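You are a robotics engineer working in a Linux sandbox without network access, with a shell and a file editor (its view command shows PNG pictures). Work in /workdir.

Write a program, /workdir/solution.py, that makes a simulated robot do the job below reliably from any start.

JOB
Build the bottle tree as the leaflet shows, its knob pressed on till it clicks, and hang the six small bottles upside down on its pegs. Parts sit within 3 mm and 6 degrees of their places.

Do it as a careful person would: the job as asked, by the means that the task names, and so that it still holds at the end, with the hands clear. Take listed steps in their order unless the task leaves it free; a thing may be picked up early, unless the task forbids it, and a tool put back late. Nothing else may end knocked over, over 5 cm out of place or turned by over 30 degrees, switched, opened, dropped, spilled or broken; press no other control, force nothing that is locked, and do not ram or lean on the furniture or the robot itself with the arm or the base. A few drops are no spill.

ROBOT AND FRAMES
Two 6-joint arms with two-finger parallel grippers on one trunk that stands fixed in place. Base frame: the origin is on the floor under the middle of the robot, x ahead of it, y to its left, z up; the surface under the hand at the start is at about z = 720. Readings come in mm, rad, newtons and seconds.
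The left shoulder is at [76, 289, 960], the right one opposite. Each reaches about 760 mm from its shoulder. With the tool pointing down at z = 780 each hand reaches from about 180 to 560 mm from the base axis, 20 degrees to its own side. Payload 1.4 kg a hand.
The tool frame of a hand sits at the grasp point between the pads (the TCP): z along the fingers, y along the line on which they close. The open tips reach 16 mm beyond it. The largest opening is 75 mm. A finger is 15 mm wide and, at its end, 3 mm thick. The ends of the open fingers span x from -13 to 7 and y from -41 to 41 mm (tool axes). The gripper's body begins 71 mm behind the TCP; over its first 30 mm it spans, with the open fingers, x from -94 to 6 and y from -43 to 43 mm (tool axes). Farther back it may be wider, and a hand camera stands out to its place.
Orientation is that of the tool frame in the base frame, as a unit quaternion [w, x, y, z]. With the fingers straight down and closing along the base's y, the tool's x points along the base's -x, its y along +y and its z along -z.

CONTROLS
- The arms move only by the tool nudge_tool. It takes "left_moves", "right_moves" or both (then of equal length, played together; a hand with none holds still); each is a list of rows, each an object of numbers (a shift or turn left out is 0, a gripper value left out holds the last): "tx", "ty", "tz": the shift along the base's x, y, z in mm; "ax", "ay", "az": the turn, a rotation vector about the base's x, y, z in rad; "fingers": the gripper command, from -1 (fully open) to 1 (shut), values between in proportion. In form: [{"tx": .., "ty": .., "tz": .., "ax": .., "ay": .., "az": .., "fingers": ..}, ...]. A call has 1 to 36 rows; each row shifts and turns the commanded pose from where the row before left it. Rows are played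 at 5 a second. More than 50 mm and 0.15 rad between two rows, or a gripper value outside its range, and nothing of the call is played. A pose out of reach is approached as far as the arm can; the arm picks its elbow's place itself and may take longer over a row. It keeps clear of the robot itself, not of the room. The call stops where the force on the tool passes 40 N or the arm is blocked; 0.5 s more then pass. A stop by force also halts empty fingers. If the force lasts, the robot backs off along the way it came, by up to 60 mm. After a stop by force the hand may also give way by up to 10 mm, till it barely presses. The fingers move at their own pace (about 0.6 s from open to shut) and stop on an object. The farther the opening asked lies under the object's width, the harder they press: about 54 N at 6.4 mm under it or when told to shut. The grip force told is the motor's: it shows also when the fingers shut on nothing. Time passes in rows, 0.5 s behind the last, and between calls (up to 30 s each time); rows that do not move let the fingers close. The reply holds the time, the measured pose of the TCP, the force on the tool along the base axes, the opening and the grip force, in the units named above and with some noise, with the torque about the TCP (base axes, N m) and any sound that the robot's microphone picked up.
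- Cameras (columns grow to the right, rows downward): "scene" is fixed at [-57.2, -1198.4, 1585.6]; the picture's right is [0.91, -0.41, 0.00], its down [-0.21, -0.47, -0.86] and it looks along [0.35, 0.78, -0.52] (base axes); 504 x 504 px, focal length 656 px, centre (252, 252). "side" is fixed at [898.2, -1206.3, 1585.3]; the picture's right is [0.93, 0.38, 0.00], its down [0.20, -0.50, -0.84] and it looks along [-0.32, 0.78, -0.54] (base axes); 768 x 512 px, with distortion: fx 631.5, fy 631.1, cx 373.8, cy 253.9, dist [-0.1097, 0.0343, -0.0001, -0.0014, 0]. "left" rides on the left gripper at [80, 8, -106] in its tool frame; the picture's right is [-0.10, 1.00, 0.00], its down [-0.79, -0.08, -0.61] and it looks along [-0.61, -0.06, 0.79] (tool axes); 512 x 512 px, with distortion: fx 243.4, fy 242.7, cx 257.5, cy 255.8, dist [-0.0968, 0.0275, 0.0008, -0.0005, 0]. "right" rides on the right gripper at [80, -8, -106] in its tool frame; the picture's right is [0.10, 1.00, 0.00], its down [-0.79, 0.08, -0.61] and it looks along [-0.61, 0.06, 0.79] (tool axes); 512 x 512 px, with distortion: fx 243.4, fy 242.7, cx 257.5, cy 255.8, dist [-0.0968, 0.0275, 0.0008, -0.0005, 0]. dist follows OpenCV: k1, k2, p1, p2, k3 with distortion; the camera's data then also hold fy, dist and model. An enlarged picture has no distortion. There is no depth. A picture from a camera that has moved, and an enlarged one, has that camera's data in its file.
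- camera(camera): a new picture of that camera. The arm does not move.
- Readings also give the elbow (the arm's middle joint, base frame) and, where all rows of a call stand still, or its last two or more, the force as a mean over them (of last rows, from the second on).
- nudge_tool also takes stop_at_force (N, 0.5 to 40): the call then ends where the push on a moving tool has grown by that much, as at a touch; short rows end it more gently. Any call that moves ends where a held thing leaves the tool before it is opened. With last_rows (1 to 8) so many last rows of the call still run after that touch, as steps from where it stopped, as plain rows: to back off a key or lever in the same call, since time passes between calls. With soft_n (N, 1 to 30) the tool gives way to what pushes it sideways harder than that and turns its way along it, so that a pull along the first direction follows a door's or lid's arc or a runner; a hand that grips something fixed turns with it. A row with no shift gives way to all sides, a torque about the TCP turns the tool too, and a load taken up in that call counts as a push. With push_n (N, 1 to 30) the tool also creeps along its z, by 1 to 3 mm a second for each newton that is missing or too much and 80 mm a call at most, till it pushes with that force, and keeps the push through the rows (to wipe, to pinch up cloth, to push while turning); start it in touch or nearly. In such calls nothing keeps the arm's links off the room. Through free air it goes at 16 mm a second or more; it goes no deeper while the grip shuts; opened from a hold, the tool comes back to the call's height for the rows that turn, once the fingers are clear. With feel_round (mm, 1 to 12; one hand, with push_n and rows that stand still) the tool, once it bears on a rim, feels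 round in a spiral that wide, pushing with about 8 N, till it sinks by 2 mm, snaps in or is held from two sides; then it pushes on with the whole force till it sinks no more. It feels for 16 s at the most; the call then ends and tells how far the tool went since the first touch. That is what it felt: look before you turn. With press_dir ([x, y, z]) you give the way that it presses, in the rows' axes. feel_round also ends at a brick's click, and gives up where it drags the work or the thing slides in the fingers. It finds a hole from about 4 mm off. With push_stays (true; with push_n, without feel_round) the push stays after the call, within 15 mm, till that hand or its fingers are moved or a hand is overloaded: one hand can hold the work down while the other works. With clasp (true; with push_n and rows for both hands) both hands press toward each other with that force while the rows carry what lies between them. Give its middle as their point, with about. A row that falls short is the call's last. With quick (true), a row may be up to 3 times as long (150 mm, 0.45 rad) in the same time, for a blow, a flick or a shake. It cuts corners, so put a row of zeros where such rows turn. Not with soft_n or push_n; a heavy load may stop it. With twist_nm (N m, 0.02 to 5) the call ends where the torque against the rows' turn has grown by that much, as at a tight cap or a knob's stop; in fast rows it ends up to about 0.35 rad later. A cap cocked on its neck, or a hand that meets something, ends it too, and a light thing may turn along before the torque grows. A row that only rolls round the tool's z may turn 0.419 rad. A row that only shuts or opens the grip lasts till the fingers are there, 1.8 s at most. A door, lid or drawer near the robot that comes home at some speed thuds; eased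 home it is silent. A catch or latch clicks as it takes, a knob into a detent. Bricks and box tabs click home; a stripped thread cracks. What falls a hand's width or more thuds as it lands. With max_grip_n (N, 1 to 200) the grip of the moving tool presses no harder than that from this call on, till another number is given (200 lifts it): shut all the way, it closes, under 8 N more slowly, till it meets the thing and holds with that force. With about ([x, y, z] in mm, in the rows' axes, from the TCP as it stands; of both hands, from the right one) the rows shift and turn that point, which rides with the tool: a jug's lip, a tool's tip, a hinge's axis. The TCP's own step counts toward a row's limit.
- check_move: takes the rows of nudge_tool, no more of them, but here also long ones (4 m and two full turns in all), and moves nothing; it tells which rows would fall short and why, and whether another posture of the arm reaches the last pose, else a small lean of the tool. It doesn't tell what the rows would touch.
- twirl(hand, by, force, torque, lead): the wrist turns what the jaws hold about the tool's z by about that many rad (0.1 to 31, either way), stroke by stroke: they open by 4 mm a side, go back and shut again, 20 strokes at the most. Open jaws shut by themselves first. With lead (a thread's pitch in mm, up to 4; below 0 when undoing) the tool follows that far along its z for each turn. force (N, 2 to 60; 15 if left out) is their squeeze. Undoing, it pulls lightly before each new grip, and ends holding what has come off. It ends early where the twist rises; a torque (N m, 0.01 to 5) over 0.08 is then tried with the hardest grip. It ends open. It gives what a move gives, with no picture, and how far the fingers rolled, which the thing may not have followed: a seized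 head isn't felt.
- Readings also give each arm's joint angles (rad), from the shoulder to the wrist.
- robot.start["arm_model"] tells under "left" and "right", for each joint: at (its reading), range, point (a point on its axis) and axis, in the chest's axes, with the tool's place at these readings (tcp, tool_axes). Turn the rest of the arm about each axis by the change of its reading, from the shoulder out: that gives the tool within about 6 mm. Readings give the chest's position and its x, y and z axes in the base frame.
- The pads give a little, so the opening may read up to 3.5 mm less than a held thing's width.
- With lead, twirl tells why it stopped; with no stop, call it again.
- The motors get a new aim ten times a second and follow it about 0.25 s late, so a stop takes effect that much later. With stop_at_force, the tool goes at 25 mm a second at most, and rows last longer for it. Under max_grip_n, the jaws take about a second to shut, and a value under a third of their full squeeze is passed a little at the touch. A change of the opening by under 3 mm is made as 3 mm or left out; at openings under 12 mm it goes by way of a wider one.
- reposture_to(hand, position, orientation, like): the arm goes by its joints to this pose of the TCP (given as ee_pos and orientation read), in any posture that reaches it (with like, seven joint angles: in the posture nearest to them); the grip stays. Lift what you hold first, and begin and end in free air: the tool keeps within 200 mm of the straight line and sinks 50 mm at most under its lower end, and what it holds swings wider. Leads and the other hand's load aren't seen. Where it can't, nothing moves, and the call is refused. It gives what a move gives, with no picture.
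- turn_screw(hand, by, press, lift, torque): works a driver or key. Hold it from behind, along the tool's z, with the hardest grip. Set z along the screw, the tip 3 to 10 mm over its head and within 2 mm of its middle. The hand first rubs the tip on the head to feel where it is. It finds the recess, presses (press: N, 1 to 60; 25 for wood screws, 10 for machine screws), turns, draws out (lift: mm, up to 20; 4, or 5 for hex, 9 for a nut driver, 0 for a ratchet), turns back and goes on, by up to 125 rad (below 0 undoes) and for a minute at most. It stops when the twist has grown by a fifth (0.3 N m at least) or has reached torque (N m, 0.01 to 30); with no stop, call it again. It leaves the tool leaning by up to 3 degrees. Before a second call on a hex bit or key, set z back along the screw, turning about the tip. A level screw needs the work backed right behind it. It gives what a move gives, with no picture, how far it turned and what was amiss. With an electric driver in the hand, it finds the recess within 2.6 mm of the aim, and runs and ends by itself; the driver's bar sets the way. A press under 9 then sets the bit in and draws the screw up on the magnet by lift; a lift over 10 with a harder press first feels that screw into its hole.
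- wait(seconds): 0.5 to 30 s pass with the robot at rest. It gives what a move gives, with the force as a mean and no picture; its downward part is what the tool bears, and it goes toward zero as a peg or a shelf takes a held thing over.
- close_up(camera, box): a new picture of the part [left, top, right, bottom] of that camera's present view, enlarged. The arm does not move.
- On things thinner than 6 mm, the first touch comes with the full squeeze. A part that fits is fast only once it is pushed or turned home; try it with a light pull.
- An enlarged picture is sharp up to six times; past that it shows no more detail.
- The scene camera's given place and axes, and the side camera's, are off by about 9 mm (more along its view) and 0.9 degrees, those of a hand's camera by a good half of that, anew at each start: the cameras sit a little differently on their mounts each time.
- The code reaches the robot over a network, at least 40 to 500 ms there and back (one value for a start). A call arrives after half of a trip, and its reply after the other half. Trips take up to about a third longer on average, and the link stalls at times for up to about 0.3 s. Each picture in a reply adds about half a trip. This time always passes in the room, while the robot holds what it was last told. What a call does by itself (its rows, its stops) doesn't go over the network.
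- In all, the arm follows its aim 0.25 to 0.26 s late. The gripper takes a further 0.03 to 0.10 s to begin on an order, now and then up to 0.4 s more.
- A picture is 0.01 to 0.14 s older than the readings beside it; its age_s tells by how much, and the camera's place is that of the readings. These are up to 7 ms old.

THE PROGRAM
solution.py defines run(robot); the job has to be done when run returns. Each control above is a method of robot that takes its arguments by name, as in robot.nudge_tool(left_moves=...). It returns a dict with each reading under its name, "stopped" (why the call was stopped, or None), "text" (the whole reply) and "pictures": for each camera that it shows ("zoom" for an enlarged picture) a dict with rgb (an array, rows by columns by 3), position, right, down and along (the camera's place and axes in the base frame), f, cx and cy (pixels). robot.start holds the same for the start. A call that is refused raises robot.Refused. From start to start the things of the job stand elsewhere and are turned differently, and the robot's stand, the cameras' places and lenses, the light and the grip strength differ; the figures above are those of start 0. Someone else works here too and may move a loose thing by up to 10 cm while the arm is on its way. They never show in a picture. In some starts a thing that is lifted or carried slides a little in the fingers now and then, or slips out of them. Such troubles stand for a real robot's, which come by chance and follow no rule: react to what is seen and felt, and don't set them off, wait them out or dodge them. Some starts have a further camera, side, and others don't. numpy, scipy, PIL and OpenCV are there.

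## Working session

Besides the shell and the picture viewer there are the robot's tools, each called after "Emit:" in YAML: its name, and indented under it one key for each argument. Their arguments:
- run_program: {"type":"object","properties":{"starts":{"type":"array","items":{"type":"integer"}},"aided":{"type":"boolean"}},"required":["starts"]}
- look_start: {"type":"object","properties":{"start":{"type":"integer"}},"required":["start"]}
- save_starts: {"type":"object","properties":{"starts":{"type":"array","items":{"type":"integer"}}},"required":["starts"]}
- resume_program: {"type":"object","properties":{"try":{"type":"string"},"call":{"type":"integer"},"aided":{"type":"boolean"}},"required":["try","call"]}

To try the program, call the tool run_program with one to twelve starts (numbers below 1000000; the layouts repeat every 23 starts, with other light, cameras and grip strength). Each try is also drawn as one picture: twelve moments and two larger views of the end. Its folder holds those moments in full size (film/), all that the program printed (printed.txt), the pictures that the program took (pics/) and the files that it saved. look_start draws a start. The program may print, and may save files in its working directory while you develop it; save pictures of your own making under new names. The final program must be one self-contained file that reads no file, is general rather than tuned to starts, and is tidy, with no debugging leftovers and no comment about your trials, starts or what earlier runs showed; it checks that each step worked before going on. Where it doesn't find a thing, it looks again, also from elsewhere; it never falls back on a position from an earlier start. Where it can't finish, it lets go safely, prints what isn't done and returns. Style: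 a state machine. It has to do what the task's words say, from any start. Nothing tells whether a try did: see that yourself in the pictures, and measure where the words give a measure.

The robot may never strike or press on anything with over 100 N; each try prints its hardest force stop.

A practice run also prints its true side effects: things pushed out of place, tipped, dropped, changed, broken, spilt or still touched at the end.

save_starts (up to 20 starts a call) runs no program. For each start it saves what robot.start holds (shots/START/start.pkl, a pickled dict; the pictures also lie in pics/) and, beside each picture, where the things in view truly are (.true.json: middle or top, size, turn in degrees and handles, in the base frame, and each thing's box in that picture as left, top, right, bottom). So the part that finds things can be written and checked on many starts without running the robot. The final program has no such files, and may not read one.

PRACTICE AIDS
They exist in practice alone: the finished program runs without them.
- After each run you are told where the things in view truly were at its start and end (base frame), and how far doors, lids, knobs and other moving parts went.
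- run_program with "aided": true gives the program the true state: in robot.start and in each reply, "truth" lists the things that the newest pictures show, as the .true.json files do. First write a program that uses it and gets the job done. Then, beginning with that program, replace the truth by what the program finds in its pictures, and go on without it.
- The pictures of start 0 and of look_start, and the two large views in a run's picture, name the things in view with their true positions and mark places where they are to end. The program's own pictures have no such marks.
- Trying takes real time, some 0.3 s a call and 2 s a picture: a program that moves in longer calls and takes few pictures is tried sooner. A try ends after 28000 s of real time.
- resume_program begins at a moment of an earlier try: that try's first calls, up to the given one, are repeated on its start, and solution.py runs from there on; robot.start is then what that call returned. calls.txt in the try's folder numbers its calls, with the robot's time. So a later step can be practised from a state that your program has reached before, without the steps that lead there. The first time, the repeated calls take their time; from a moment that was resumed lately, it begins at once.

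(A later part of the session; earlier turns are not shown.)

```bash
cd /workdir && cat src/8_job.py
```

```text
# ------------------------------------------------------------------------------------------ job

FIRST_LOOKOUTS = [(270, 190, 1060, -30, 78, 0), (330, 250, 1030, -45, 45, -30), (350, 350, 1050, 10, 68, 0)]
MORE_LOOKOUTS = [(430, 200, 1090, -10, 58, 0), (420, 450, 1050, 25, 60, 0), (300, 420, 1030, 45, 80, 0)]
ANY_TURN, NO_TURN = np.arange(-180, 181, 15) * DEG, np.zeros(1)
ENTRY_GAP, ENTRY_DEPTH = 7.0, 6.5
HOME, NEARLY_HOME, IN_LINE, BESIDE = 1.0, 2.2, 6.0, 11.0
PATIENCE, MOST_TURNS, MOST_GATHERED = 10, 8, 6
TROUBLES = (Setback, ValueError, IndexError)  # The last two come from a fit or plan that has nothing to work on.


class Job:
    """The state machine. Each state is a method that returns the next one.

    At first: begin, survey. At last: inspect. In between, choose leads to each of these and back:
      to get a part:            fetch, hand_over, and if need be gather, turn, make_room, put_down;
      to set it on the tree:    approach, enter, feed, press, release, check, and if need be regrip.
    A setback in any state leads to recover, and too many of them at one part lead to give_up.
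    """

    def __init__(self, robot):
        self.arms = Arms(robot)
        self.belief = self.arms.belief
        self.eyes = Eyes(robot, self.arms)
        self.foot, self.holder, self.tier = [self.new_body(shape) for shape in (FOOT, HOLDER, TIER)]
        self.bottles = [self.new_body(BOTTLE) for _ in range(6)]
        self.knob = self.new_body(KNOB)
        self.pegs = [self.new_body(PEG) for _ in HOLES]
        self.planner = Planner(self.belief, self.foot)
        self.motion = Motion(self.arms, self.planner)
        self.steps = {'the upper tier': [Seat(KINDS[TIER], self.foot, shift(z=COLUMN_TOP - 0.5) @ spin(2, 60 * DEG))],
                      'the knob': [Seat(KINDS[KNOB], self.tier, shift(z=TIER_TOP))]}
        for name, shape, depth in (('pegs', PEG, SOCKET_DEPTH), ('bottles', BOTTLE, 0)):
            for level, owner, sockets in (('lower', self.foot, FOOT_SOCKETS), ('upper', self.tier, TIER_SOCKETS)):
                self.steps[f'the {level} {name}'] = [Seat(KINDS[shape], owner, socket @ shift(z=-depth))
                                                     for socket in sockets]
        self.sought = [self.foot, self.holder, self.tier, *self.bottles, self.knob]
        self.views, self.ways_out, self.setbacks = [], {}, []
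        self.turns = self.gathered = self.regrips = 0
        self.pick = self.fitting = self.barred = None
        self.unchecked = self.went_home = False

    def new_body(self, shape):
        return self.belief.add(shape, HERE, np.eye(6))

    def run(self):
        state = self.begin
        while state:
            state = self.step(state)

    def step(self, state):
        try:
            return state()
        except TROUBLES as trouble:
            self.setbacks += [str(trouble)] * getattr(trouble, 'weight', 2)
            return self.recover if len(self.setbacks) < PATIENCE else self.give_up

    # What the states share.

    @property
    def part(self):
        return self.pick.part

    @property
    def seats(self):
        return [seat for step in self.steps.values() for seat in step]

    def lineage(self, body):
        return self.lineage(body.parent) + [body] if isinstance(body, Body) else []

    def doubt(self, *bodies):
        """These things, and what they stand on, have to be looked for."""
        doubted = {*self.sought, *(link for body in bodies for link in self.lineage(body))}
        self.sought = [body for body in self.belief.bodies if body in doubted]

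    def expect(self, hand, *bodies):
        """Makes sure that things are in their places: by a hand's camera, or else by all of them."""
        fits, views = self.eyes.look(hand, *bodies), []
        for body in bodies:
            if body not in fits or fits[body].quality < GOOD_FIT or fits[body].surprise > 25:
                views, trouble = views or self.eyes.all_round(), f'the {body.shape.name} is not where it was'
                if not self.is_there(body, views, lenient=self.setbacks.count(trouble) > 1):
                    self.doubt(body)
                    raise Setback(trouble)

    def is_there(self, body, views, lenient=False):
        """A part that no camera can see is taken to be there if what it sits on is."""
        seen = self.eyes.confirm(body, views, lenient)
        return self.is_there(body.parent, views) if seen is None and isinstance(body.parent, Body) else seen

    def take(self, pick):
        """Goes to a part and closes the fingers on it."""
        hand, part, motion, belief = pick.hand, pick.part, self.motion, self.belief

        def tool_at(back):
            return belief.pose(part) @ pick.grasp @ shift(z=-np.asarray(back, float))

        def expect_within(distance):
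            before = tool_at(0)
            self.expect(hand, part)
            if norm((tool_at(0) - before)[:3, 3]) > distance:
                raise Setback(f'the {part.shape.name} has moved')

        motion.travel(hand, motion.joints(hand, tool_at(BACK_OFF)), pick.hold.opening)
        expect_within(20)
        self.ways_out[hand] = tool_at(BACK_OFF), pick.hold.opening
        short = 17 * (pick.hold.tight or joints_for(hand, tool_at(0))[1] < 0.15)
        motion.sweep(hand, tool_at([55, 25, short]), CAREFUL)
        fits = self.eyes.observe(self.eyes.close_up_of(hand, part, part.shape.solids[0, 6] + 10), self.lineage(part))
        if part in fits and (fits[part].quality < FAIR_FIT or fits[part].surprise > 45):
            expect_within(6)
        motion.trim(hand, tool_at(short), HERE, np.array([0.5, 1, 0.5, 30, 15, 30]), 1.5)
        if short:
            motion.slide(hand, tool_at(0), SLOW, free=False)
        if norm((tool_at(0) - belief.pose(hand))[:3, 3]) > (12 if short else 9):
            raise Setback(f'the fingers do not get round the {part.shape.name}')
        self.arms[hand].set_fingers(0)
        if abs(self.arms[hand].opening - pick.hold.width + 1) > 4:
            self.doubt(part)
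            raise Setback(f'the fingers missed the {part.shape.name}')

    def seize(self, pick):
        """The part now moves with the hand, whose pads have centred the round stem that they hold."""
        belief, hand, part = self.belief, pick.hand, pick.part
        self.pick = pick
        belief.attach(part, hand)
        self.arms[hand].load = KINDS[part.shape].mass
        to_part = adjoint(inverse(part.local))
        belief.loosen(part, to_part @ spread(0.7, 2, 0.7, 0.04, 0.015, 0.04) @ to_part.T)
        stem = min(carry_solids(part.local, part.shape.solids),
                   key=lambda solid: abs(2 * solid[6] - pick.hold.width) + 0.2 * norm(solid[:3]))
        level = unit(stem[3:6] * (1, 0, 1))
        levelled = pose_of_step(np.r_[0, 0, 0, np.cross(stem[3:6], level)])
        T = shift(y=-carry(levelled, stem[:3])[1]) @ levelled @ part.local
        rows = np.array([[0, 1 / 0.4, 0, 0, 0, 0], [0, 0, 0, *np.cross(level, (0, 1, 0)) / 0.01]]) @ adjoint(T)
        belief.fuse(hand, part, T, rows.T @ rows)

    def leave(self, hand):
        """Takes a hand out of a narrow place by its way out, which may begin with opening."""
        goal, opening = self.ways_out[hand]
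        if opening:
            self.arms[hand].load = 0.0
            self.arms[hand].relax()
            self.arms[hand].set_fingers(opening)
        del self.ways_out[hand]
        self.motion.slide(hand, goal, CAREFUL, free=False)

    def let_go(self, hand, opening):
        self.ways_out[hand] = self.belief.pose(hand) @ shift(z=-BACK_OFF), opening
        self.leave(hand)

    def move_tree(self, angle, aside):
        """Turns and shifts the tree on the table, by its tier; tells whether a free hand could."""
        belief, motion = self.belief, self.motion
        if not (plan := self.planner.turning(self.tier, angle, aside)):
            return False
        pick, motions = plan
        hand, planned = pick.hand, belief.pose(self.foot)[:3, 3]
        motion.park(OTHER[hand])
        self.take(pick)
        before, since = belief.pose(hand), shift(*belief.pose(self.foot)[:3, 3] - planned)
        try:
            motion.sweep(hand, shift(z=-2) @ since @ motions @ inverse(since) @ before, (18.0, 0.1), free=False)
            self.arms[hand].relax()
        finally:
            moved = belief.pose(hand) @ inverse(before)
            middle = carry(moved @ belief.pose(self.tier), TIER_TOP * UP)
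            self.foot.local = shift(*middle[:2], TABLE) @ spin(2, yaw_of(self.foot.local) + yaw_of(moved))
            belief.loosen(self.foot, table_doubt(FOOT, self.foot.local, 3, 0.06))
            self.ways_out[hand] = belief.pose(hand) @ shift(z=-BACK_OFF), pick.hold.opening
        self.leave(hand)
        self.expect(hand, self.foot)
        return True

    def seat_at(self, out):
        """Where the tip of the part belongs when it is so far out of its seat."""
        return self.belief.pose(self.fitting.seat.owner) @ self.fitting.frame @ shift(z=out)

    def tip(self):
        return self.part.local @ self.fitting.seat.kind.tip

    def tool_at(self, out):
        return self.seat_at(out) @ inverse(self.tip())

    def miss(self):
        """The step from the seat to the tip of the part."""
        return step_of_pose(inverse(self.seat_at(0)) @ self.belief.pose(self.part.parent) @ self.tip())

    def landmarks(self):
        return [body for body in self.belief.riders(self.foot) if not is_hung(body)]

    def target(self):
        """What the part goes onto: for a bottle that is a peg, else the owner of its seat."""
        if self.part.shape is not BOTTLE:
            return self.fitting.seat.owner
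        bottom = self.seat_at(-SOCKET_DEPTH)
        return min(self.belief.things(PEG), key=lambda peg: norm((self.belief.pose(peg) - bottom)[:3, 3]))

    def look_at_entry(self, all_round=False):
        """Takes in close-ups of the place where the part meets its seat."""
        hand = self.pick.hand
        points = carry(self.seat_at(self.fitting.seat.kind.depth), np.outer(np.linspace(-30, 45, 6), UP))
        cameras = [OTHER[hand], *self.eyes.fixed] * all_round + [hand]
        views = [view for camera in cameras if (view := self.eyes.close_up(camera, points, 25))]
        self.eyes.settle(self.part, views)
        for view in views:
            self.eyes.observe(view, self.landmarks() + [self.part])
        return views

    def jostled(self, by=0.0):
        """The tree stands loose and its tier has play, so both give way to what is set on them."""
        self.belief.loosen(self.foot, table_doubt(FOOT, self.foot.local, 1.2 + 0.7 * by, 0.015 + by / 200))
        if self.tier.parent is self.foot:
            across, _, tilt, turn = KINDS[TIER].play
            middle = min(self.seats[0].frame @ KINDS[TIER].spins, key=lambda T: np.abs(T - self.tier.local).sum())
            self.belief.rattle(self.tier, middle, [across, across, 2 * across, tilt, tilt, turn])

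    def watch(self, all_round=False):
        """The miss after the part has touched the tree; a wide one is looked at from all sides."""
        self.jostled(norm(self.miss()[:2]))
        self.belief.loosen(self.part, grip_doubt(self.part, 0.3, 0.008))
        self.look_at_entry(all_round)
        if norm(self.miss()[:2]) > IN_LINE and not all_round:
            return self.watch(all_round=True)
        return self.miss()

    def is_on_seat(self, least):
        """Whether the part in the hand has gone so far onto its seat."""
        return (self.fitting and self.part.parent == self.fitting.hand and norm(self.miss()[:2]) < BESIDE
                and -10 < self.miss()[2] < self.fitting.seat.kind.depth - least)

    def would_stay(self):
        """Such a part is never pulled back, since that could take the tree along."""
        return self.fitting and self.is_on_seat(self.fitting.seat.kind.stays)

    def sit(self, out):
        """Believes the part to sit on the tree by itself, so far out of its seat."""
        seat = self.fitting.seat
        across, along, tilt, turn = seat.kind.play
        to_part = adjoint(seat.kind.tip)
        self.belief.put(self.part, seat.owner, self.fitting.sitting(out),
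                        to_part @ spread(across, across, along, tilt, tilt, turn) @ to_part.T)

    def stands_out(self):
        """Measures, in close-ups from all sides, how far the part is from home."""
        eyes, part, kind = self.eyes, self.part, self.fitting.seat.kind
        views = [view for camera in eyes.cameras if (view := eyes.close_up_of(camera, part, 35))]
        for view in views:
            eyes.observe(view, [body for body in self.landmarks() if body is not part])
        out = self.miss()[2]
        self.sit(out + eyes.gauge(part, views, np.arange(-1.5, kind.depth, 0.25) - out))
        for view in views:
            eyes.observe(view, [part])
        return self.miss()[2]

    def clicked(self):
        return self.pick and self.part is self.knob and 'snap' in self.arms.heard

    def undone(self):
        return [name for name, step in self.steps.items() if not all(seat.part for seat in step)]

    # The states that find things.

    def begin(self):
        """Gathers pictures from high over the table."""
        for lookout in FIRST_LOOKOUTS:
            for hand, arm in self.arms.items():
                if arm.aim_known:
                    self.views.append(self.eyes.picture(hand))
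                    arm.follow(paced(hand, [arm.q, stance(hand, *lookout)], BRISK))
                else:
                    arm.jump_to(stance(hand, *lookout))
        for view in self.views[:2]:
            self.eyes.match_fingers(view)
        return self.survey

    def survey(self):
        """Seeks what is missing, from one place after another."""
        eyes, views = self.eyes, self.views
        self.views = []
        for lookout in (None, *MORE_LOOKOUTS, *FIRST_LOOKOUTS):
            hands = [hand for hand in SIDE if lookout is None or self.go_to_lookout(hand, lookout)]
            views = [eyes.picture(camera) for camera in eyes.fixed] + [
                view for view in views if view.camera in SIDE] + [eyes.picture(hand) for hand in hands]
            self.sought = [body for body in self.sought if not self.locate(body, views)]
            if not self.pick:
                eyes.realign(views)
            if not self.sought:
                break
        for body in self.sought:
            self.lose(body)
        self.sought = []
        eyes.drop_blind(views)
        return self.choose

    def go_to_lookout(self, hand, lookout):
        q = stance(hand, *lookout)
        if self.belief.held(hand) or not self.planner.allows(hand, tool_pose(hand, q), OPEN, TRAVEL_MARGIN):
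            return False
        self.motion.travel(hand, q)
        return True

    def locate(self, body, views):
        """Whether the views show a thing, where it was or else anywhere."""
        if (body.known and self.is_there(body, views)) or body.parent in SIDE:
< truncated lines 306-312 >
...f.holder and not self.belief.things(PEG):
            for peg, hole in zip(self.pegs, HOLES):
                self.belief.put(peg, body, hole, NEST_DOUBT)
        return True

    def unseat(self, body):
        for seat in self.seats:
            if seat.part is body:
                seat.part = None

    def lose(self, body):
        self.unseat(body)
        body.known, body.parent = False, None

    # The states that do the work.

    def choose(self):
        """Decides what comes next, in the order of the leaflet."""
        belief, planner = self.belief, self.planner
        in_hand = self.pick and self.part.parent in SIDE
        if self.eyes.fixed and not in_hand:
            self.eyes.look(self.eyes.fixed[0])
        self.doubt(*(body for body in belief.things() if body.misses > 1 and body.parent not in SIDE))
        if self.sought:
            return self.survey
        if self.unchecked and self.fitting.seat.part:
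            return self.check
        self.unchecked = False
        if not self.undone():
            return self.inspect
        seats = [seat for seat in self.steps[self.undone()[0]] if not seat.part]
        shape, tree = seats[0].kind.shape, belief.riders(self.foot)
        parts = [body for body in belief.things(shape) if body not in tree]
        if in_hand and self.part not in parts:
            return self.put_down
        if not parts or not self.foot.known:
            self.doubt(*(body for body in belief.bodies if body.shape and not body.known))
            raise Setback(f'the {(shape if self.foot.known else FOOT).name} is not to be seen', weight=5)
        if in_hand:
            picks = [(0, replace(self.pick, grasp=inverse(self.part.local)))]
        elif shape is TIER and self.gathered < MOST_GATHERED and planner.outlying():
            return self.gather
        elif not (picks := planner.picks(planner.order(parts))):
            self.barred = parts[0]
            return self.make_room
        may_turn = self.tier in tree and self.turns < MOST_TURNS
        self.pick, self.fitting = planner.route(picks, seats, ANY_TURN if may_turn else NO_TURN)
        if self.fitting and self.fitting.turn and (in_hand or not planner.touches_tray(self.part)):
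            return self.turn
        if not in_hand:
            return self.fetch
        if not self.fitting:
            return self.put_down
        return self.approach if self.fitting.hand == self.pick.hand else self.hand_over

    def gather(self):
        """Before the tree grows in the way, brings in a bottle at the edge of reach, or one that bars it."""
        self.gathered += 1
        picks = self.planner.picks([[bottle] for bottle in self.planner.outlying()])
        if not picks:
            return self.choose
        self.pick = picks[0][1]
        return self.fetch

    def turn(self):
        """Turns the tree to bring a seat within reach, and draws a far tree nearer."""
        self.turns += 1
        if self.part.parent in SIDE:
            self.motion.park(self.part.parent)
        if self.move_tree(self.fitting.turn, self.planner.leeway((-1, 0, 0), self.foot.local[0, 3] - HANDY_COLUMN)):
            return self.choose
        if self.part.parent in SIDE:
            return self.put_down
        raise Setback('there is no way to turn the tree')

    def make_room(self):
        """Moves the tree away from a part that has fallen where neither hand can take it."""
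        away = self.planner.spot(self.foot) - self.planner.spot(self.barred)
        self.doubt(self.barred)
        if self.tier.parent is self.foot and norm(away) < 2 * TREE_RADIUS:
            self.move_tree((20 if norm(away) > TRAY else 60) * DEG, self.planner.leeway(unit(away), 45, self.barred))
        raise Setback(f'neither hand can take the {self.barred.shape.name}', weight=2)

    def fetch(self):
        """Takes the part and lifts it. A pick that fails is ranked lower the next time."""
        hand = self.pick.hand
        self.motion.park(OTHER[hand])
        self.planner.failed.append((hand, self.part, self.pick.hold))
        self.take(self.pick)
        self.planner.failed.clear()
        self.seize(self.pick)
        self.ways_out[hand] = self.pick.hold.lifted(self.belief.pose(hand)), None
        self.leave(hand)
        return self.choose

    def hand_over(self):
        """A part changes hands if it cannot be set in as it was taken, as a bottle held by its neck."""
        hand, seat = self.fitting.hand, self.fitting.seat
        holds = sorted(seat.kind.fitting, key=lambda hold: hold.cost + self.planner.fitting(
            hand, hold, hold.grasp, self.part, [seat], NO_TURN)[0])
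        return self.choose if self.pass_on(holds) else self.put_down

    def pass_on(self, holds):
        """Gives the part to the other hand, in the first of the holds that there is room for."""
        giver, opening = self.pick.hand, self.pick.hold.opening
        for q, pick in filter(None, (self.planner.meeting(self.pick, hold) for hold in holds)):
            self.motion.park(pick.hand)
            self.motion.travel(giver, q)
            self.take(pick)
            self.seize(pick)
            del self.ways_out[pick.hand]
            self.let_go(giver, opening)
            return True
        return False

    def approach(self):
        """Brings the part before its seat, and looks at the two from all sides.

        A seat that does not show well is sought anew; if the survey finds it, it is only hidden from here.
        """
        hand, kind, motion = self.pick.hand, self.fitting.seat.kind, self.motion
        motion.park(OTHER[hand])
        motion.travel(hand, motion.joints(hand, self.tool_at(kind.depth + STAND_OFF)))
        self.expect(hand, self.fitting.seat.owner, self.part)
        if norm(self.miss()[:2]) > 25:
            raise Setback(f'the tree or the {kind.shape.name} has moved')
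        self.ways_out[hand] = self.tool_at(kind.depth + STAND_OFF), None
        motion.slide(hand, self.tool_at(kind.depth + 12), SLOW)
        fits = self.eyes.fits(self.target(), self.look_at_entry(all_round=True))
        trouble = f'the {self.target().shape.name} does not show where it should'
        if fits and max(fit.quality for _, fit, _ in fits) < FAIR_FIT and trouble not in self.setbacks:
            self.belief.loosen(self.foot, table_doubt(FOOT, self.foot.local, 5, 0.2))
            self.doubt(self.target())
            raise Setback(trouble)
        self.arms.heard, self.went_home, self.regrips = '', False, 0
        return self.enter

    def enter(self):
        """Aims the part and pecks at the seat till it finds its way in; a drift that repeats is allowed for."""
        hand, kind, motion = self.pick.hand, self.fitting.seat.kind, self.motion
        weights = np.array([1, 1, 0.3, 35, 35, 25 if kind.shape.period else 5])

        def move_tip(out, aside=(0, 0)):
            tool, goal = self.belief.pose(hand), self.seat_at(out) @ shift(*aside)
            motion.slide(hand, shift(*(goal - tool @ self.tip())[:3, 3]) @ tool, SLOW, free=False)

        drifts = [np.zeros(2)]
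        for peck in range(5):
            for _ in range(2):
                motion.trim(hand, self.seat_at(kind.depth + ENTRY_GAP), self.tip(), weights, 0.9)
                self.look_at_entry()
                if norm(self.miss()[:2]) < 1.2:
                    break
            aside = -np.median(drifts, 0).clip(-IN_LINE, IN_LINE) * (peck > 1)
            move_tip(kind.depth - ENTRY_DEPTH, aside)
            miss = self.watch()
            if miss[2] < kind.depth - 2.5 and norm(miss[:2]) < IN_LINE:
                return self.feed
            drifts.append(miss[:2] - aside)
            move_tip(kind.depth + 12)
            self.watch(all_round=True)
        raise Setback(f'the {kind.shape.name} does not go onto its seat')

    def feed(self):
        """Moves the part along its seat in growing strides, for as long as it goes freely."""
        goal, stride = self.fitting.seat.kind.depth - ENTRY_DEPTH, 5
        while goal > 0 and (miss := self.miss())[2] < goal + 1.8 and norm(miss[:2]) < 4:
            goal = max(miss[2] - stride, -1)
            self.motion.slide(self.pick.hand, self.tool_at(goal), SLOW if stride < 20 else CAREFUL, free=False)
            stride = min(2 * stride, 30)
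        return self.press

    def press(self):
        """Presses the part home, harder each time that it does not give.

        Twisting eases a tight fit, and a force steeper than the seat keeps the tree from sliding.
        """
        hand, kind = self.pick.hand, self.fitting.seat.kind
        forces, out, gain = list(kind.forces), self.miss()[2], 0.0
        while forces:
            rows = np.arange(1, 21 if out > NEARLY_HOME and kind.twist else 11)
            twists = spin(2, kind.twist * (out > HOME) * np.sin(rows * np.pi / 5))
            tips = self.seat_at((out - rows / len(rows) * np.clip(gain, 1, max(5, kind.depth / 5))).clip(-1))
            roomy = self.planner.allows(hand, tips @ twists @ inverse(self.tip()), self.pick.hold.width, LEAST_MARGIN)
            twists[~roomy] = HERE
            self.motion.press(hand, tips @ twists @ inverse(self.tip()), self.tip(),
                              -forces[0] * unit(tips[0, :3, 2] + 0.7 * UP))
            if self.clicked():
                return self.release
            miss = self.watch()
            out, gain = miss[2], out - miss[2]
            if norm(miss[:2]) > (IN_LINE if out > kind.depth else BESIDE):
                break
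            if self.part is not self.knob and gain < 3 and out < (HOME if gain > 0.5 else NEARLY_HOME):
                self.went_home = True
                return self.release
            if gain < 3:
                del forces[0]
        if self.would_stay():
            return self.release
        raise Setback(f'the {kind.shape.name} does not go home')

    def release(self):
        """Leaves the part on its seat and draws the hand back."""
        out = 0 if self.part.shape is BOTTLE else max(self.miss()[2], 0)
        self.pick.grasp = inverse(self.part.local)
        self.jostled()
        self.sit(out)
        self.fitting.seat.part, self.unchecked = self.part, True
        self.let_go(self.pick.hand, self.pick.hold.opening)
        return self.check

    def check(self):
        """Sees that the part sits home by itself.

        A white end before a white ground can deceive, so one that went home and has had two more presses is home.
        """
        self.expect(self.pick.hand, self.part)
        if self.part is self.knob and not self.clicked():
            return self.regrip
        proven = self.went_home and self.regrips > 1
        if self.part.shape in (TIER, PEG) and not proven and self.stands_out() > NEARLY_HOME:
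            return self.regrip
        self.setbacks, self.turns, self.unchecked = [], 0, False
        return self.choose

    def regrip(self):
        """Takes hold of a part that is not quite home, to press it again."""
        self.setbacks += [f'the {self.part.shape.name} stands proud of its seat'] * 2
        if len(self.setbacks) >= PATIENCE:
            self.unseat(self.part)
            return self.give_up
        self.take(self.pick)
        self.unseat(self.part)
        self.seize(self.pick)
        self.regrips += 1
        self.ways_out[self.pick.hand] = self.tool_at(self.fitting.seat.kind.depth + STAND_OFF), None
        return self.press

    def put_down(self):
        """Leaves the part on the table, where either hand can take it anew."""
        self.setbacks.append(f'the {self.part.shape.name} cannot be brought to its place')
        self.set_down()
        self.expect(self.pick.hand, self.part)
        return self.choose if len(self.setbacks) < PATIENCE else self.give_up

    def set_down(self):
        """Lowers the part onto a free spot, from a hold in which it can rest there."""
        part, motion, kind = self.part, self.motion, KINDS[self.part.shape]
        if self.pick.hold in kind.fitting and self.pick.hold not in kind.resting:
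            self.pass_on(kind.resting)
        spots = (self.planner.free_spot(self.pick, rest) for rest in (*kind.rests, *shift(z=12) @ part.shape.falls))
        hand, place = self.pick.hand, next((spot for spot in spots if spot is not None), None)
        if place is None:
            raise Setback(f'there is no room to put the {part.shape.name} down')
        motion.park(OTHER[hand])
        motion.travel(hand, motion.joints(hand, shift(z=LIFT) @ place @ inverse(part.local)))
        self.eyes.look(hand, part)
        self.ways_out[hand] = self.belief.pose(hand), None
        motion.slide(hand, shift(z=-2) @ place @ inverse(part.local), SLOW, free=False)
        self.belief.put(part, None, place, table_doubt(part.shape, place, 4, 0.05))
        self.let_go(hand, self.pick.hold.opening)

    # The states that end a setback, or the job.

    def recover(self):
        """Sees what the hands still hold, and gets them into the open."""
        for arm in self.arms.values():
            if not arm.aim_known:
                arm.jump_to(arm.q)
        if self.pick and self.part.parent in SIDE:
            slipped = self.arms[self.pick.hand].opening < 0.45 * self.pick.hold.width
            if self.is_on_seat(0) and (slipped or self.clicked()):
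                return self.release
            if self.would_stay():
                return self.press
            if slipped:
                self.arms[self.pick.hand].load = 0.0
                self.lose(self.part)
                self.doubt(self.part, *(body for body in self.belief.things() if body.parent is None))
        for hand in list(self.ways_out):
            self.leave(hand)
        return self.choose

    def inspect(self):
        """A last look from all sides, with the hands clear. What does not show from here is left to the survey."""
        for hand in SIDE:
            self.motion.park(hand)
        trouble = 'a part does not show on the tree'
        if trouble not in self.setbacks:
            views, parts = self.eyes.all_round(), (self.foot, self.tier, self.knob, *self.bottles)
            self.doubt(*(part for part in parts if not self.is_there(part, views)))
            if self.sought:
                raise Setback(trouble)
        print('The bottle tree is built and the six bottles hang on it.')

    def give_up(self):
        """Lets go where nothing can fall, and tells what is missing."""
        print(f'Not done: {", ".join(self.undone()) or "the last check"}; {self.setbacks[-1]}.')
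        for _ in range(3):
            try:
                if self.recover() in (self.release, self.press):
                    self.release()
                if self.pick and self.part.parent in SIDE:
                    self.set_down()
                for hand in SIDE:
                    self.motion.park(hand)
                return
            except TROUBLES as trouble:
                print(f'While letting go: {trouble}.')


def run(robot):
    Job(robot).run()
```

```bash
cd /workdir && sed -n 860,892p runs/037_start414/log.txt | cut -c1-220; echo ......; sed -n 1125,1260p runs/037_start414/log.txt | cut -c1-220
```

```text
== press @514 t825 cpu62 
  miss [ 0.4 -1.2 -0.5 -0.1 -0.4 -0.3] sd [1.2 0.9 0.9]
  press F3.0 rows 10 twist 0
  #515 t828 nudge r11 p[ 497.2 -186.1  888.1] F[ 0.3 -1.1  4.7] w51.1 g53.5
  #516 t830 nudge r2 p[ 498.2 -187.6  888.5] F[-0.6  0.4 -0.2] w51.1 g53.9
  miss [-0.3 -1.5 -0.5 -0.3 -0.1 -0. ] sd [1.2 0.9 0.9]
  #517 look right f525 foot0:q1.00 bott2:q0.88
  miss [-0.4 -1.2 -0.3 -0.3  0.1  0. ] sd [1.6 0.5 0.4]
== release @517 t830 cpu62 
  #518 t831 nudge r2 p[ 498.2 -188.5  888.4] F[-1.8  0.1  0.2] w51.1 g54.3
  #519 t832 nudge r1 p[ 498.2 -188.4  888.3] F[-1.2  0.5 -0.6] w75.0 g0.0
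  #520 t835 nudge r7 p[ 461.8 -215.5  942. ] F[5.8 0.3 0.6] w75.0 g0.1
== check @520 t835 cpu62 
  #521 look right f243 foot0:q0.98 tier0:q0.89 bott1:q0.84 bott2:q0.65s17d8 bott5:q0.94 knob0:q0.95 peg4:q0.67s10 peg5:q0.98d2
  confirm bott2 False
  !! SETBACK the bottle is not where it was
== recover @525 t835 cpu62 
== choose @525 t835 cpu62 
  #526 look scene f590 foot0:q0.92 hold0:q1.00
== survey @526 t835 cpu63 
  confirm foot0 True
  confirm bott2 True
== choose @530 t835 cpu64 
  #531 look scene f590 foot0:q0.92 hold0:q1.00
== check @531 t835 cpu64 
  #532 look right f243 foot0:q0.96 tier0:q0.89 bott1:q0.85 bott2:q0.67 bott5:q0.90 knob0:q0.95 peg4:q0.66 peg5:q0.95
  confirm bott2 False
  !! SETBACK the bottle is not where it was
== recover @536 t835 cpu64 
== choose @536 t835 cpu64 
  #537 look scene f590 foot0:q0.92 hold0:q1.00
== survey @537 t835 cpu65 
  confirm foot0 True
......
  miss [ 0.3 -0.5 37.9 -0.  -0.2 -0.2] sd [1.1 1.  0.9]
  #721 t1145 nudge l5 p[ 325.7  -87.1 1011.1] F[-0.9 -0.3  1.3] w52.2 g54.1
  miss [ 1.8  0.1  8.3 -0.3 -0.3 -0.2] sd [1.2 1.1 0.9]
  #722 t1146 nudge l4 p[ 330.2  -84.6 1003.5] F[-0.9 -1.3  3. ] w52.2 g54.3
== press @722 t1146 cpu102 
  miss [ 1.3  0.5 -0.5  0.1 -0.3 -0.2] sd [1.2 1.1 1. ]
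  press F3.0 rows 10 twist 0
  #723 t1149 nudge l11 p[ 329.6  -84.3 1002.8] F[-3.6  1.8  2.9] w52.2 g53.8
  #724 t1150 nudge l2 p[ 328.7  -85.2 1003.8] F[-0.8 -0.5  0. ] w52.2 g54.2
  miss [-0.3 -0.  -1.  -0.2  0.1  0.1] sd [1.2 1.1 1. ]
  #725 look left f589 foot0:q1.00 bott5:q0.77
  miss [-0.6  1.4 -0.4 -0.2  0.7  0.2] sd [1.4 1.  0.8]
== release @725 t1150 cpu103 
  #726 t1152 nudge l2 p[ 328.9  -84.8 1003.6] F[ 0.2 -1.3  0. ] w52.2 g54.4
  #727 t1153 nudge l1 p[ 328.5  -85.1 1003.6] F[ 1.3 -2.3  0.2] w75.0 g0.1
  #728 t1156 nudge l7 p[ 307.8  -47.4 1060.2] F[ 0.3  0.1 -4.1] w75.0 g0.1
== check @728 t1156 cpu103 
  #729 look left f243 foot0:q0.90d2 tier0:q0.52s16d2 bott5:q0.93s12d4 knob0:q0.92s53d3
== choose @729 t1156 cpu103 
  #730 look scene f590 foot0:q0.89d2 hold0:q0.98 tier0:q0.68 knob0:q0.95s15
== inspect @730 t1156 cpu103 
  #731 t1161 nudge l15 p[ 295.8  324.7 1016.6] F[ 3.2 -0.3  2.9] w75.0 g0.1
  confirm foot0 True
  confirm tier0 True
  confirm knob0 True
  settled bott0 [ 0.1 -0.3 -2.1  0.8  0.8 -0.3]
  confirm bott0 True
  confirm bott1 True
  confirm bott2 False
  confirm bott3 True
  settled bott4 [ 0.3  1.7 -3.7 -2.3  0.2  0.8]
  confirm bott4 True
  confirm bott5 True
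  !! SETBACK a part does not show on the tree
== recover @735 t1161 cpu105 
== choose @735 t1161 cpu105 
  #736 look scene f590 foot0:q0.88 hold0:q0.99
== survey @736 t1161 cpu105 
  confirm foot0 True
  confirm bott2 False
  #741 look left f243 foot0:q0.75 hold0:q0.98 tier0:q0.77 knob0:q0.92 peg1:q0.51
  #742 look right f243 foot0:q0.83 hold0:q0.92 tier0:q0.75 knob0:q0.87s8 peg1:q0.42
  find bott2 False [314.5  62.2 901. ] yaw -139 up -0.69
  #761 t1196 nudge l8 p[ 424.8  193.5 1085.8] F[-5.5  2.4 -6.4] w75.0 g0.1
  #762 t1198 nudge r8 p[ 419.7 -207.5 1085.4] F[-5.  -2.1 -6.5] w52.1 g0.1
  confirm bott2 False
  #767 look left f243 foot0:q0.88 tier0:q0.77 knob0:q0.98 peg1:q0.67
  #768 look right f243 foot0:q0.92 tier0:q0.77 knob0:q0.99
  find bott2 False [314.3  61.8 901. ] yaw -139 up -0.69
  #780 t1220 nudge l10 p[ 417.8  444.5 1042. ] F[ 0.  -0.5  1.6] w75.0 g0.1
  #781 t1223 nudge r10 p[ 407.3 -450.  1043.1] F[1.  0.  3.2] w52.1 g0.1
  confirm bott2 False
  #786 look left f243
  #787 look right f243
  find bott2 False [314.3  61.8 901. ] yaw -139 up -0.69
  #800 t1248 nudge l7 p[ 297.2  415.7 1026.3] F[4.8 1.4 3.1] w75.0 g0.1
  #801 t1250 nudge r8 p[ 285.8 -417.9 1029.3] F[ 4.2 -2.3  2.3] w52.1 g0.0
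  confirm bott2 False
  #806 look left f243 hold0:q0.97
  #807 look right f243 foot0:q0.65
  find bott2 False [314.3  61.8 900.9] yaw -139 up -0.69
  confirm bott2 False
  #825 look left f243 hold0:q0.97
  #826 look right f243 foot0:q0.66
  find bott2 False [314.3  61.7 900.9] yaw -139 up -0.69
  #842 t1311 nudge l14 p[ 326.8  244.9 1028. ] F[3.5 2.2 3.8] w75.0 g0.0
  #843 t1314 nudge r13 p[ 319.8 -251.3 1023.9] F[ 2.8 -2.2  3.6] w52.1 g0.2
  confirm bott2 False
  #848 look left f243 foot0:q0.71 hold0:q0.98 tier0:q0.85 knob0:q0.91 peg1:q0.38
  #849 look right f243 foot0:q0.78 hold0:q0.95 tier0:q0.79 knob0:q0.82s15 peg1:q0.67
  find bott2 False [314.5  61.8 901. ] yaw -139 up -0.69
  #867 t1348 nudge l9 p[ 346.4  346.6 1046.7] F[-4.  -1.4 -4.2] w75.0 g0.0
  #868 t1350 nudge r9 p[ 339.3 -352.2 1044.9] F[-4.4  1.1 -4. ] w52.1 g0.1
  confirm bott2 False
  #873 look left f243 foot0:q0.62 hold0:q0.98
  #874 look right f243 foot0:q0.80 tier0:q0.85
  find bott2 False [314.5  61.8 901. ] yaw -139 up -0.69
== choose @889 t1350 cpu235 
  #890 look scene f590 foot0:q0.82 hold0:q0.98 tier0:q0.74 knob0:q0.95 peg1:q0.57
  !! SETBACK the bottle is not to be seen
== recover @890 t1350 cpu236 
== choose @890 t1350 cpu236 
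  #891 look scene f590 foot0:q0.83 hold0:q0.98 tier0:q0.73 knob0:q0.95 peg1:q0.58
== survey @891 t1350 cpu236 
  #896 look left f243 foot0:q0.60 hold0:q0.98
  #897 look right f243 foot0:q0.80 tier0:q0.88
  find bott2 False [ -77.8 -143.5  181. ] yaw -40 up -0.69
  #911 t1402 nudge l8 p[ 428.1  192.7 1088.1] F[-6.   2.5 -5.2] w75.0 g0.1
  #912 t1404 nudge r8 p[ 422.2 -207.5 1084.4] F[-4.9 -1.9 -4.8] w52.1 g0.1
  #917 look left f243 foot0:q0.91 tier0:q0.77 knob0:q0.98 peg1:q0.74
  #918 look right f243 foot0:q0.94 tier0:q0.80 knob0:q0.98
  find bott2 False [ -77.8 -143.5  181. ] yaw -40 up -0.69
  #930 t1425 nudge l10 p[ 419.7  444.9 1051.2] F[5.3 1.3 3.4] w75.0 g0.2
  #931 t1428 nudge r10 p[ 407.4 -449.5 1042.7] F[-0.4  0.2  2.4] w52.1 g0.1
  #936 look left f243
  #937 look right f243
  find bott2 False [ -77.8 -143.5  181. ] yaw -40 up -0.69
  #950 t1450 nudge l8 p[ 296.1  416.8 1027.6] F[4.5 1.1 2.1] w75.0 g0.1
  #951 t1452 nudge r7 p[ 287.6 -417.8 1030. ] F[ 5.1 -1.7  3.5] w52.1 g0.0
  #956 look left f243 hold0:q0.97
  #957 look right f243 foot0:q0.67
  find bott2 False [ -77.8 -143.5  181. ] yaw -40 up -0.69
  #973 look left f243 hold0:q0.97
  #974 look right f243 foot0:q0.67
  find bott2 False [ -77.8 -143.5  181. ] yaw -40 up -0.69
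  #988 t1502 nudge l14 p[ 325.8  245.5 1027.6] F[3.5 2.  2.5] w75.0 g0.0
  #989 t1505 nudge r13 p[ 321.  -252.2 1026.1] F[ 3.3 -1.7  2.5] w52.1 g0.1
  #994 look left f243 foot0:q0.73 hold0:q1.00 tier0:q0.83 knob0:q0.90 peg1:q0.34
  #995 look right f243 foot0:q0.79 hold0:q0.95 tier0:q0.79 knob0:q0.85s10 peg1:q0.54
  find bott2 False [ -77.8 -143.5  181. ] yaw -40 up -0.69
  #1009 t1536 nudge l9 p[ 346.2  344.6 1046.8] F[-5.  -2.3 -4.6] w75.0 g0.1
  #1010 t1539 nudge r9 p[ 335.6 -350.2 1046.2] F[-4.1  1.5 -5.5] w52.1 g0.1
  #1015 look left f243 foot0:q0.59 hold0:q0.98
  #1016 look right f243 foot0:q0.77 tier0:q0.97
  find bott2 False [ -77.8 -143.5  181. ] yaw -40 up -0.69
== choose @1029 t1539 cpu346 
  #1030 look scene f590 foot0:q0.82 hold0:q0.98 tier0:q0.71 knob0:q0.95 peg1:q0.57
  !! SETBACK the bottle is not to be seen
== give_up @1030 t1539 cpu346 
  #1031 t1569 nudge l9 p[ 297.3  325.9 1016.8] F[ 3.3 -0.5  4.2] w75.0 g0.1
  #1032 t1572 nudge r9 p[ 288.3 -330.  1015.9] F[3.3 0.2 3.5] w52.1 g0.1
```

```bash
cd /workdir && cat dev/replay.py dev/ovs.py && sed -n 300,320p src/8_job.py && ls runs/037_start414/ov | head -5 && ls runs/037_start414/snap | head -100 | tr '\n' ' '
```

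```text
import load
exec(compile(open('/workdir/src/debug.py').read(),'/workdir/src/debug.py','exec'),load.__dict__)
load.OVERLAYS=False
from load import *
_LOG,_G=load._LOG,load._G
_LOG[0]=sys.stdout
def quiet(on=True): _LOG[0]=open(os.devnull,'w') if on else sys.stdout
class Done(Exception): pass
def replies(run):
    R=pickle.load(open(f'/workdir/runs/{run}/replies.pkl','rb'))
    files=[f for f in sorted(glob.glob(f'/workdir/runs/{run}/pics/*.png'),key=lambda f:int(os.path.basename(f).split('_')[0])) if not os.path.basename(f).startswith('000')]
    ns=[n for n in sorted(R) if n and isinstance(R[n],dict) and R[n]['pictures']]
    for n,f in zip(ns[::-1],files[::-1]): R[n]['file']=f
    return R
def raw(R,n): return cv2.imread(R[n]['file'])
def pic(R,n):
    (k,p),=R[n]['pictures'].items();return {**p,'rgb':raw(R,n)[...,::-1].copy()}
class Replay:
    class Refused(Exception): pass
    def __init__(s,run,n=0,until=10**6): s.R=replies(run);s.n=n;s.start=s.R[0];s.until=until;s.truth=None
    def __getattr__(s,name):
        def call(**kw):
            if s.n>=s.until or s.n+1 not in s.R: raise Done
            s.n+=1;r=s.R[s.n]
            if isinstance(r,tuple): raise s.Refused(r[1])
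            if r['call'][0]!=name: print('diverged at',s.n,name,r['call'][0]);raise Done
            if r['pictures']: r={**r,'pictures':{k:pic(s.R,s.n) for k in r['pictures']}};s.truth=r.get('truth')
            return r
        return call
def snaps(run): return sorted(int(os.path.basename(f)[:-4]) for f in glob.glob(f'/workdir/runs/{run}/snap/*.pkl'))
def job_at(run,n,go=True):
    """the job right before call n+1"""
    k=max(s for s in snaps(run) if s<=n);r=Replay(run,k,n);J=load_job(f'/workdir/runs/{run}/snap/{k:03d}.pkl',r)
    st=getattr(J,J.debug_state)
    try:
        while st and go and k<n: st=J.step(st) if hasattr(J,'step') else st()
    except Done: pass
    return J,r
# ovs.py RUN AT n1 n2 ... : overlay belief of snapshot AT on pictures n
from replay import *
quiet()
run,at=sys.argv[1],int(sys.argv[2])
J,r=job_at(run,at,False);R=r.R;ims=[]
for n in map(int,sys.argv[3:]):
    k=max(m for m in R if m<=n and isinstance(R[m],dict) and 'left_ee_pos' in R[m])
    v=J.eyes.view_of(R[n]['call'][1]['camera'],pic(R,n))
    im=overlay(J.eyes,v,1.5);im=im[:,(im.shape[1]-im.shape[0])//2:][:,:im.shape[0]];cv2.imwrite(f'/workdir/tmp/o{n}.jpg',im);ims.append(f'/workdir/tmp/o{n}.jpg');print(n,v.size)
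mont(ims,'/workdir/tmp/m.jpg',min(len(ims),int(os.environ.get('C',4))),int(os.environ.get('S',480)))
        self.motion.travel(hand, q)
        return True

    def locate(self, body, views):
        """Whether the views show a thing, where it was or else anywhere."""
        if (body.known and self.is_there(body, views)) or body.parent in SIDE:
            body.misses = 0
            return True
        nests = [(self.holder, hole) for hole in HOLES if body.shape is PEG and self.holder.known]
        if not self.eyes.find(body, views, nests, may_lie=self.pick and body.shape in KINDS):
            return False
        self.unseat(body)
        if body is self.holder and not self.belief.things(PEG):
            for peg, hole in zip(self.pegs, HOLES):
                self.belief.put(peg, body, hole, NEST_DOUBT)
        return True

    def unseat(self, body):
        for seat in self.seats:
            if seat.part is body:
                seat.part = None
015.jpg
018.jpg
020.jpg
025.jpg
030.jpg
000.pkl 010.pkl 014.pkl 015.pkl 023.pkl 030.pkl 036.pkl 038.pkl 041.pkl 044.pkl 049.pkl 050.pkl 057.pkl 064.pkl 070.pkl 072.pkl 077.pkl 080.pkl 081.pkl 082.pkl 091.pkl 098.pkl 1029.pkl 1030.pkl 106.pkl 109.pkl 112.pkl 115.pkl 120.pkl 121.pkl 129.pkl 136.pkl 141.pkl 153.pkl 156.pkl 161.pkl 162.pkl 172.pkl 179.pkl 184.pkl 187.pkl 190.pkl 193.pkl 198.pkl 199.pkl 207.pkl 214.pkl 218.pkl 230.pkl 233.pkl 238.pkl 239.pkl 246.pkl 253.pkl 261.pkl 279.pkl 282.pkl 287.pkl 288.pkl 299.pkl 300.pkl 306.pkl 313.pkl 321.pkl 339.pkl 342.pkl 347.pkl 348.pkl 357.pkl 366.pkl 374.pkl 383.pkl 384.pkl 408.pkl 411.pkl 412.pkl 413.pkl 426.pkl 427.pkl 433.pkl 444.pkl 452.pkl 458.pkl 463.pkl 466.pkl 469.pkl 470.pkl 471.pkl 478.pkl 487.pkl 495.pkl 509.pkl 514.pkl 517.pkl 520.pkl 525.pkl 526.pkl 530.pkl 531.pkl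 536.pkl 
```

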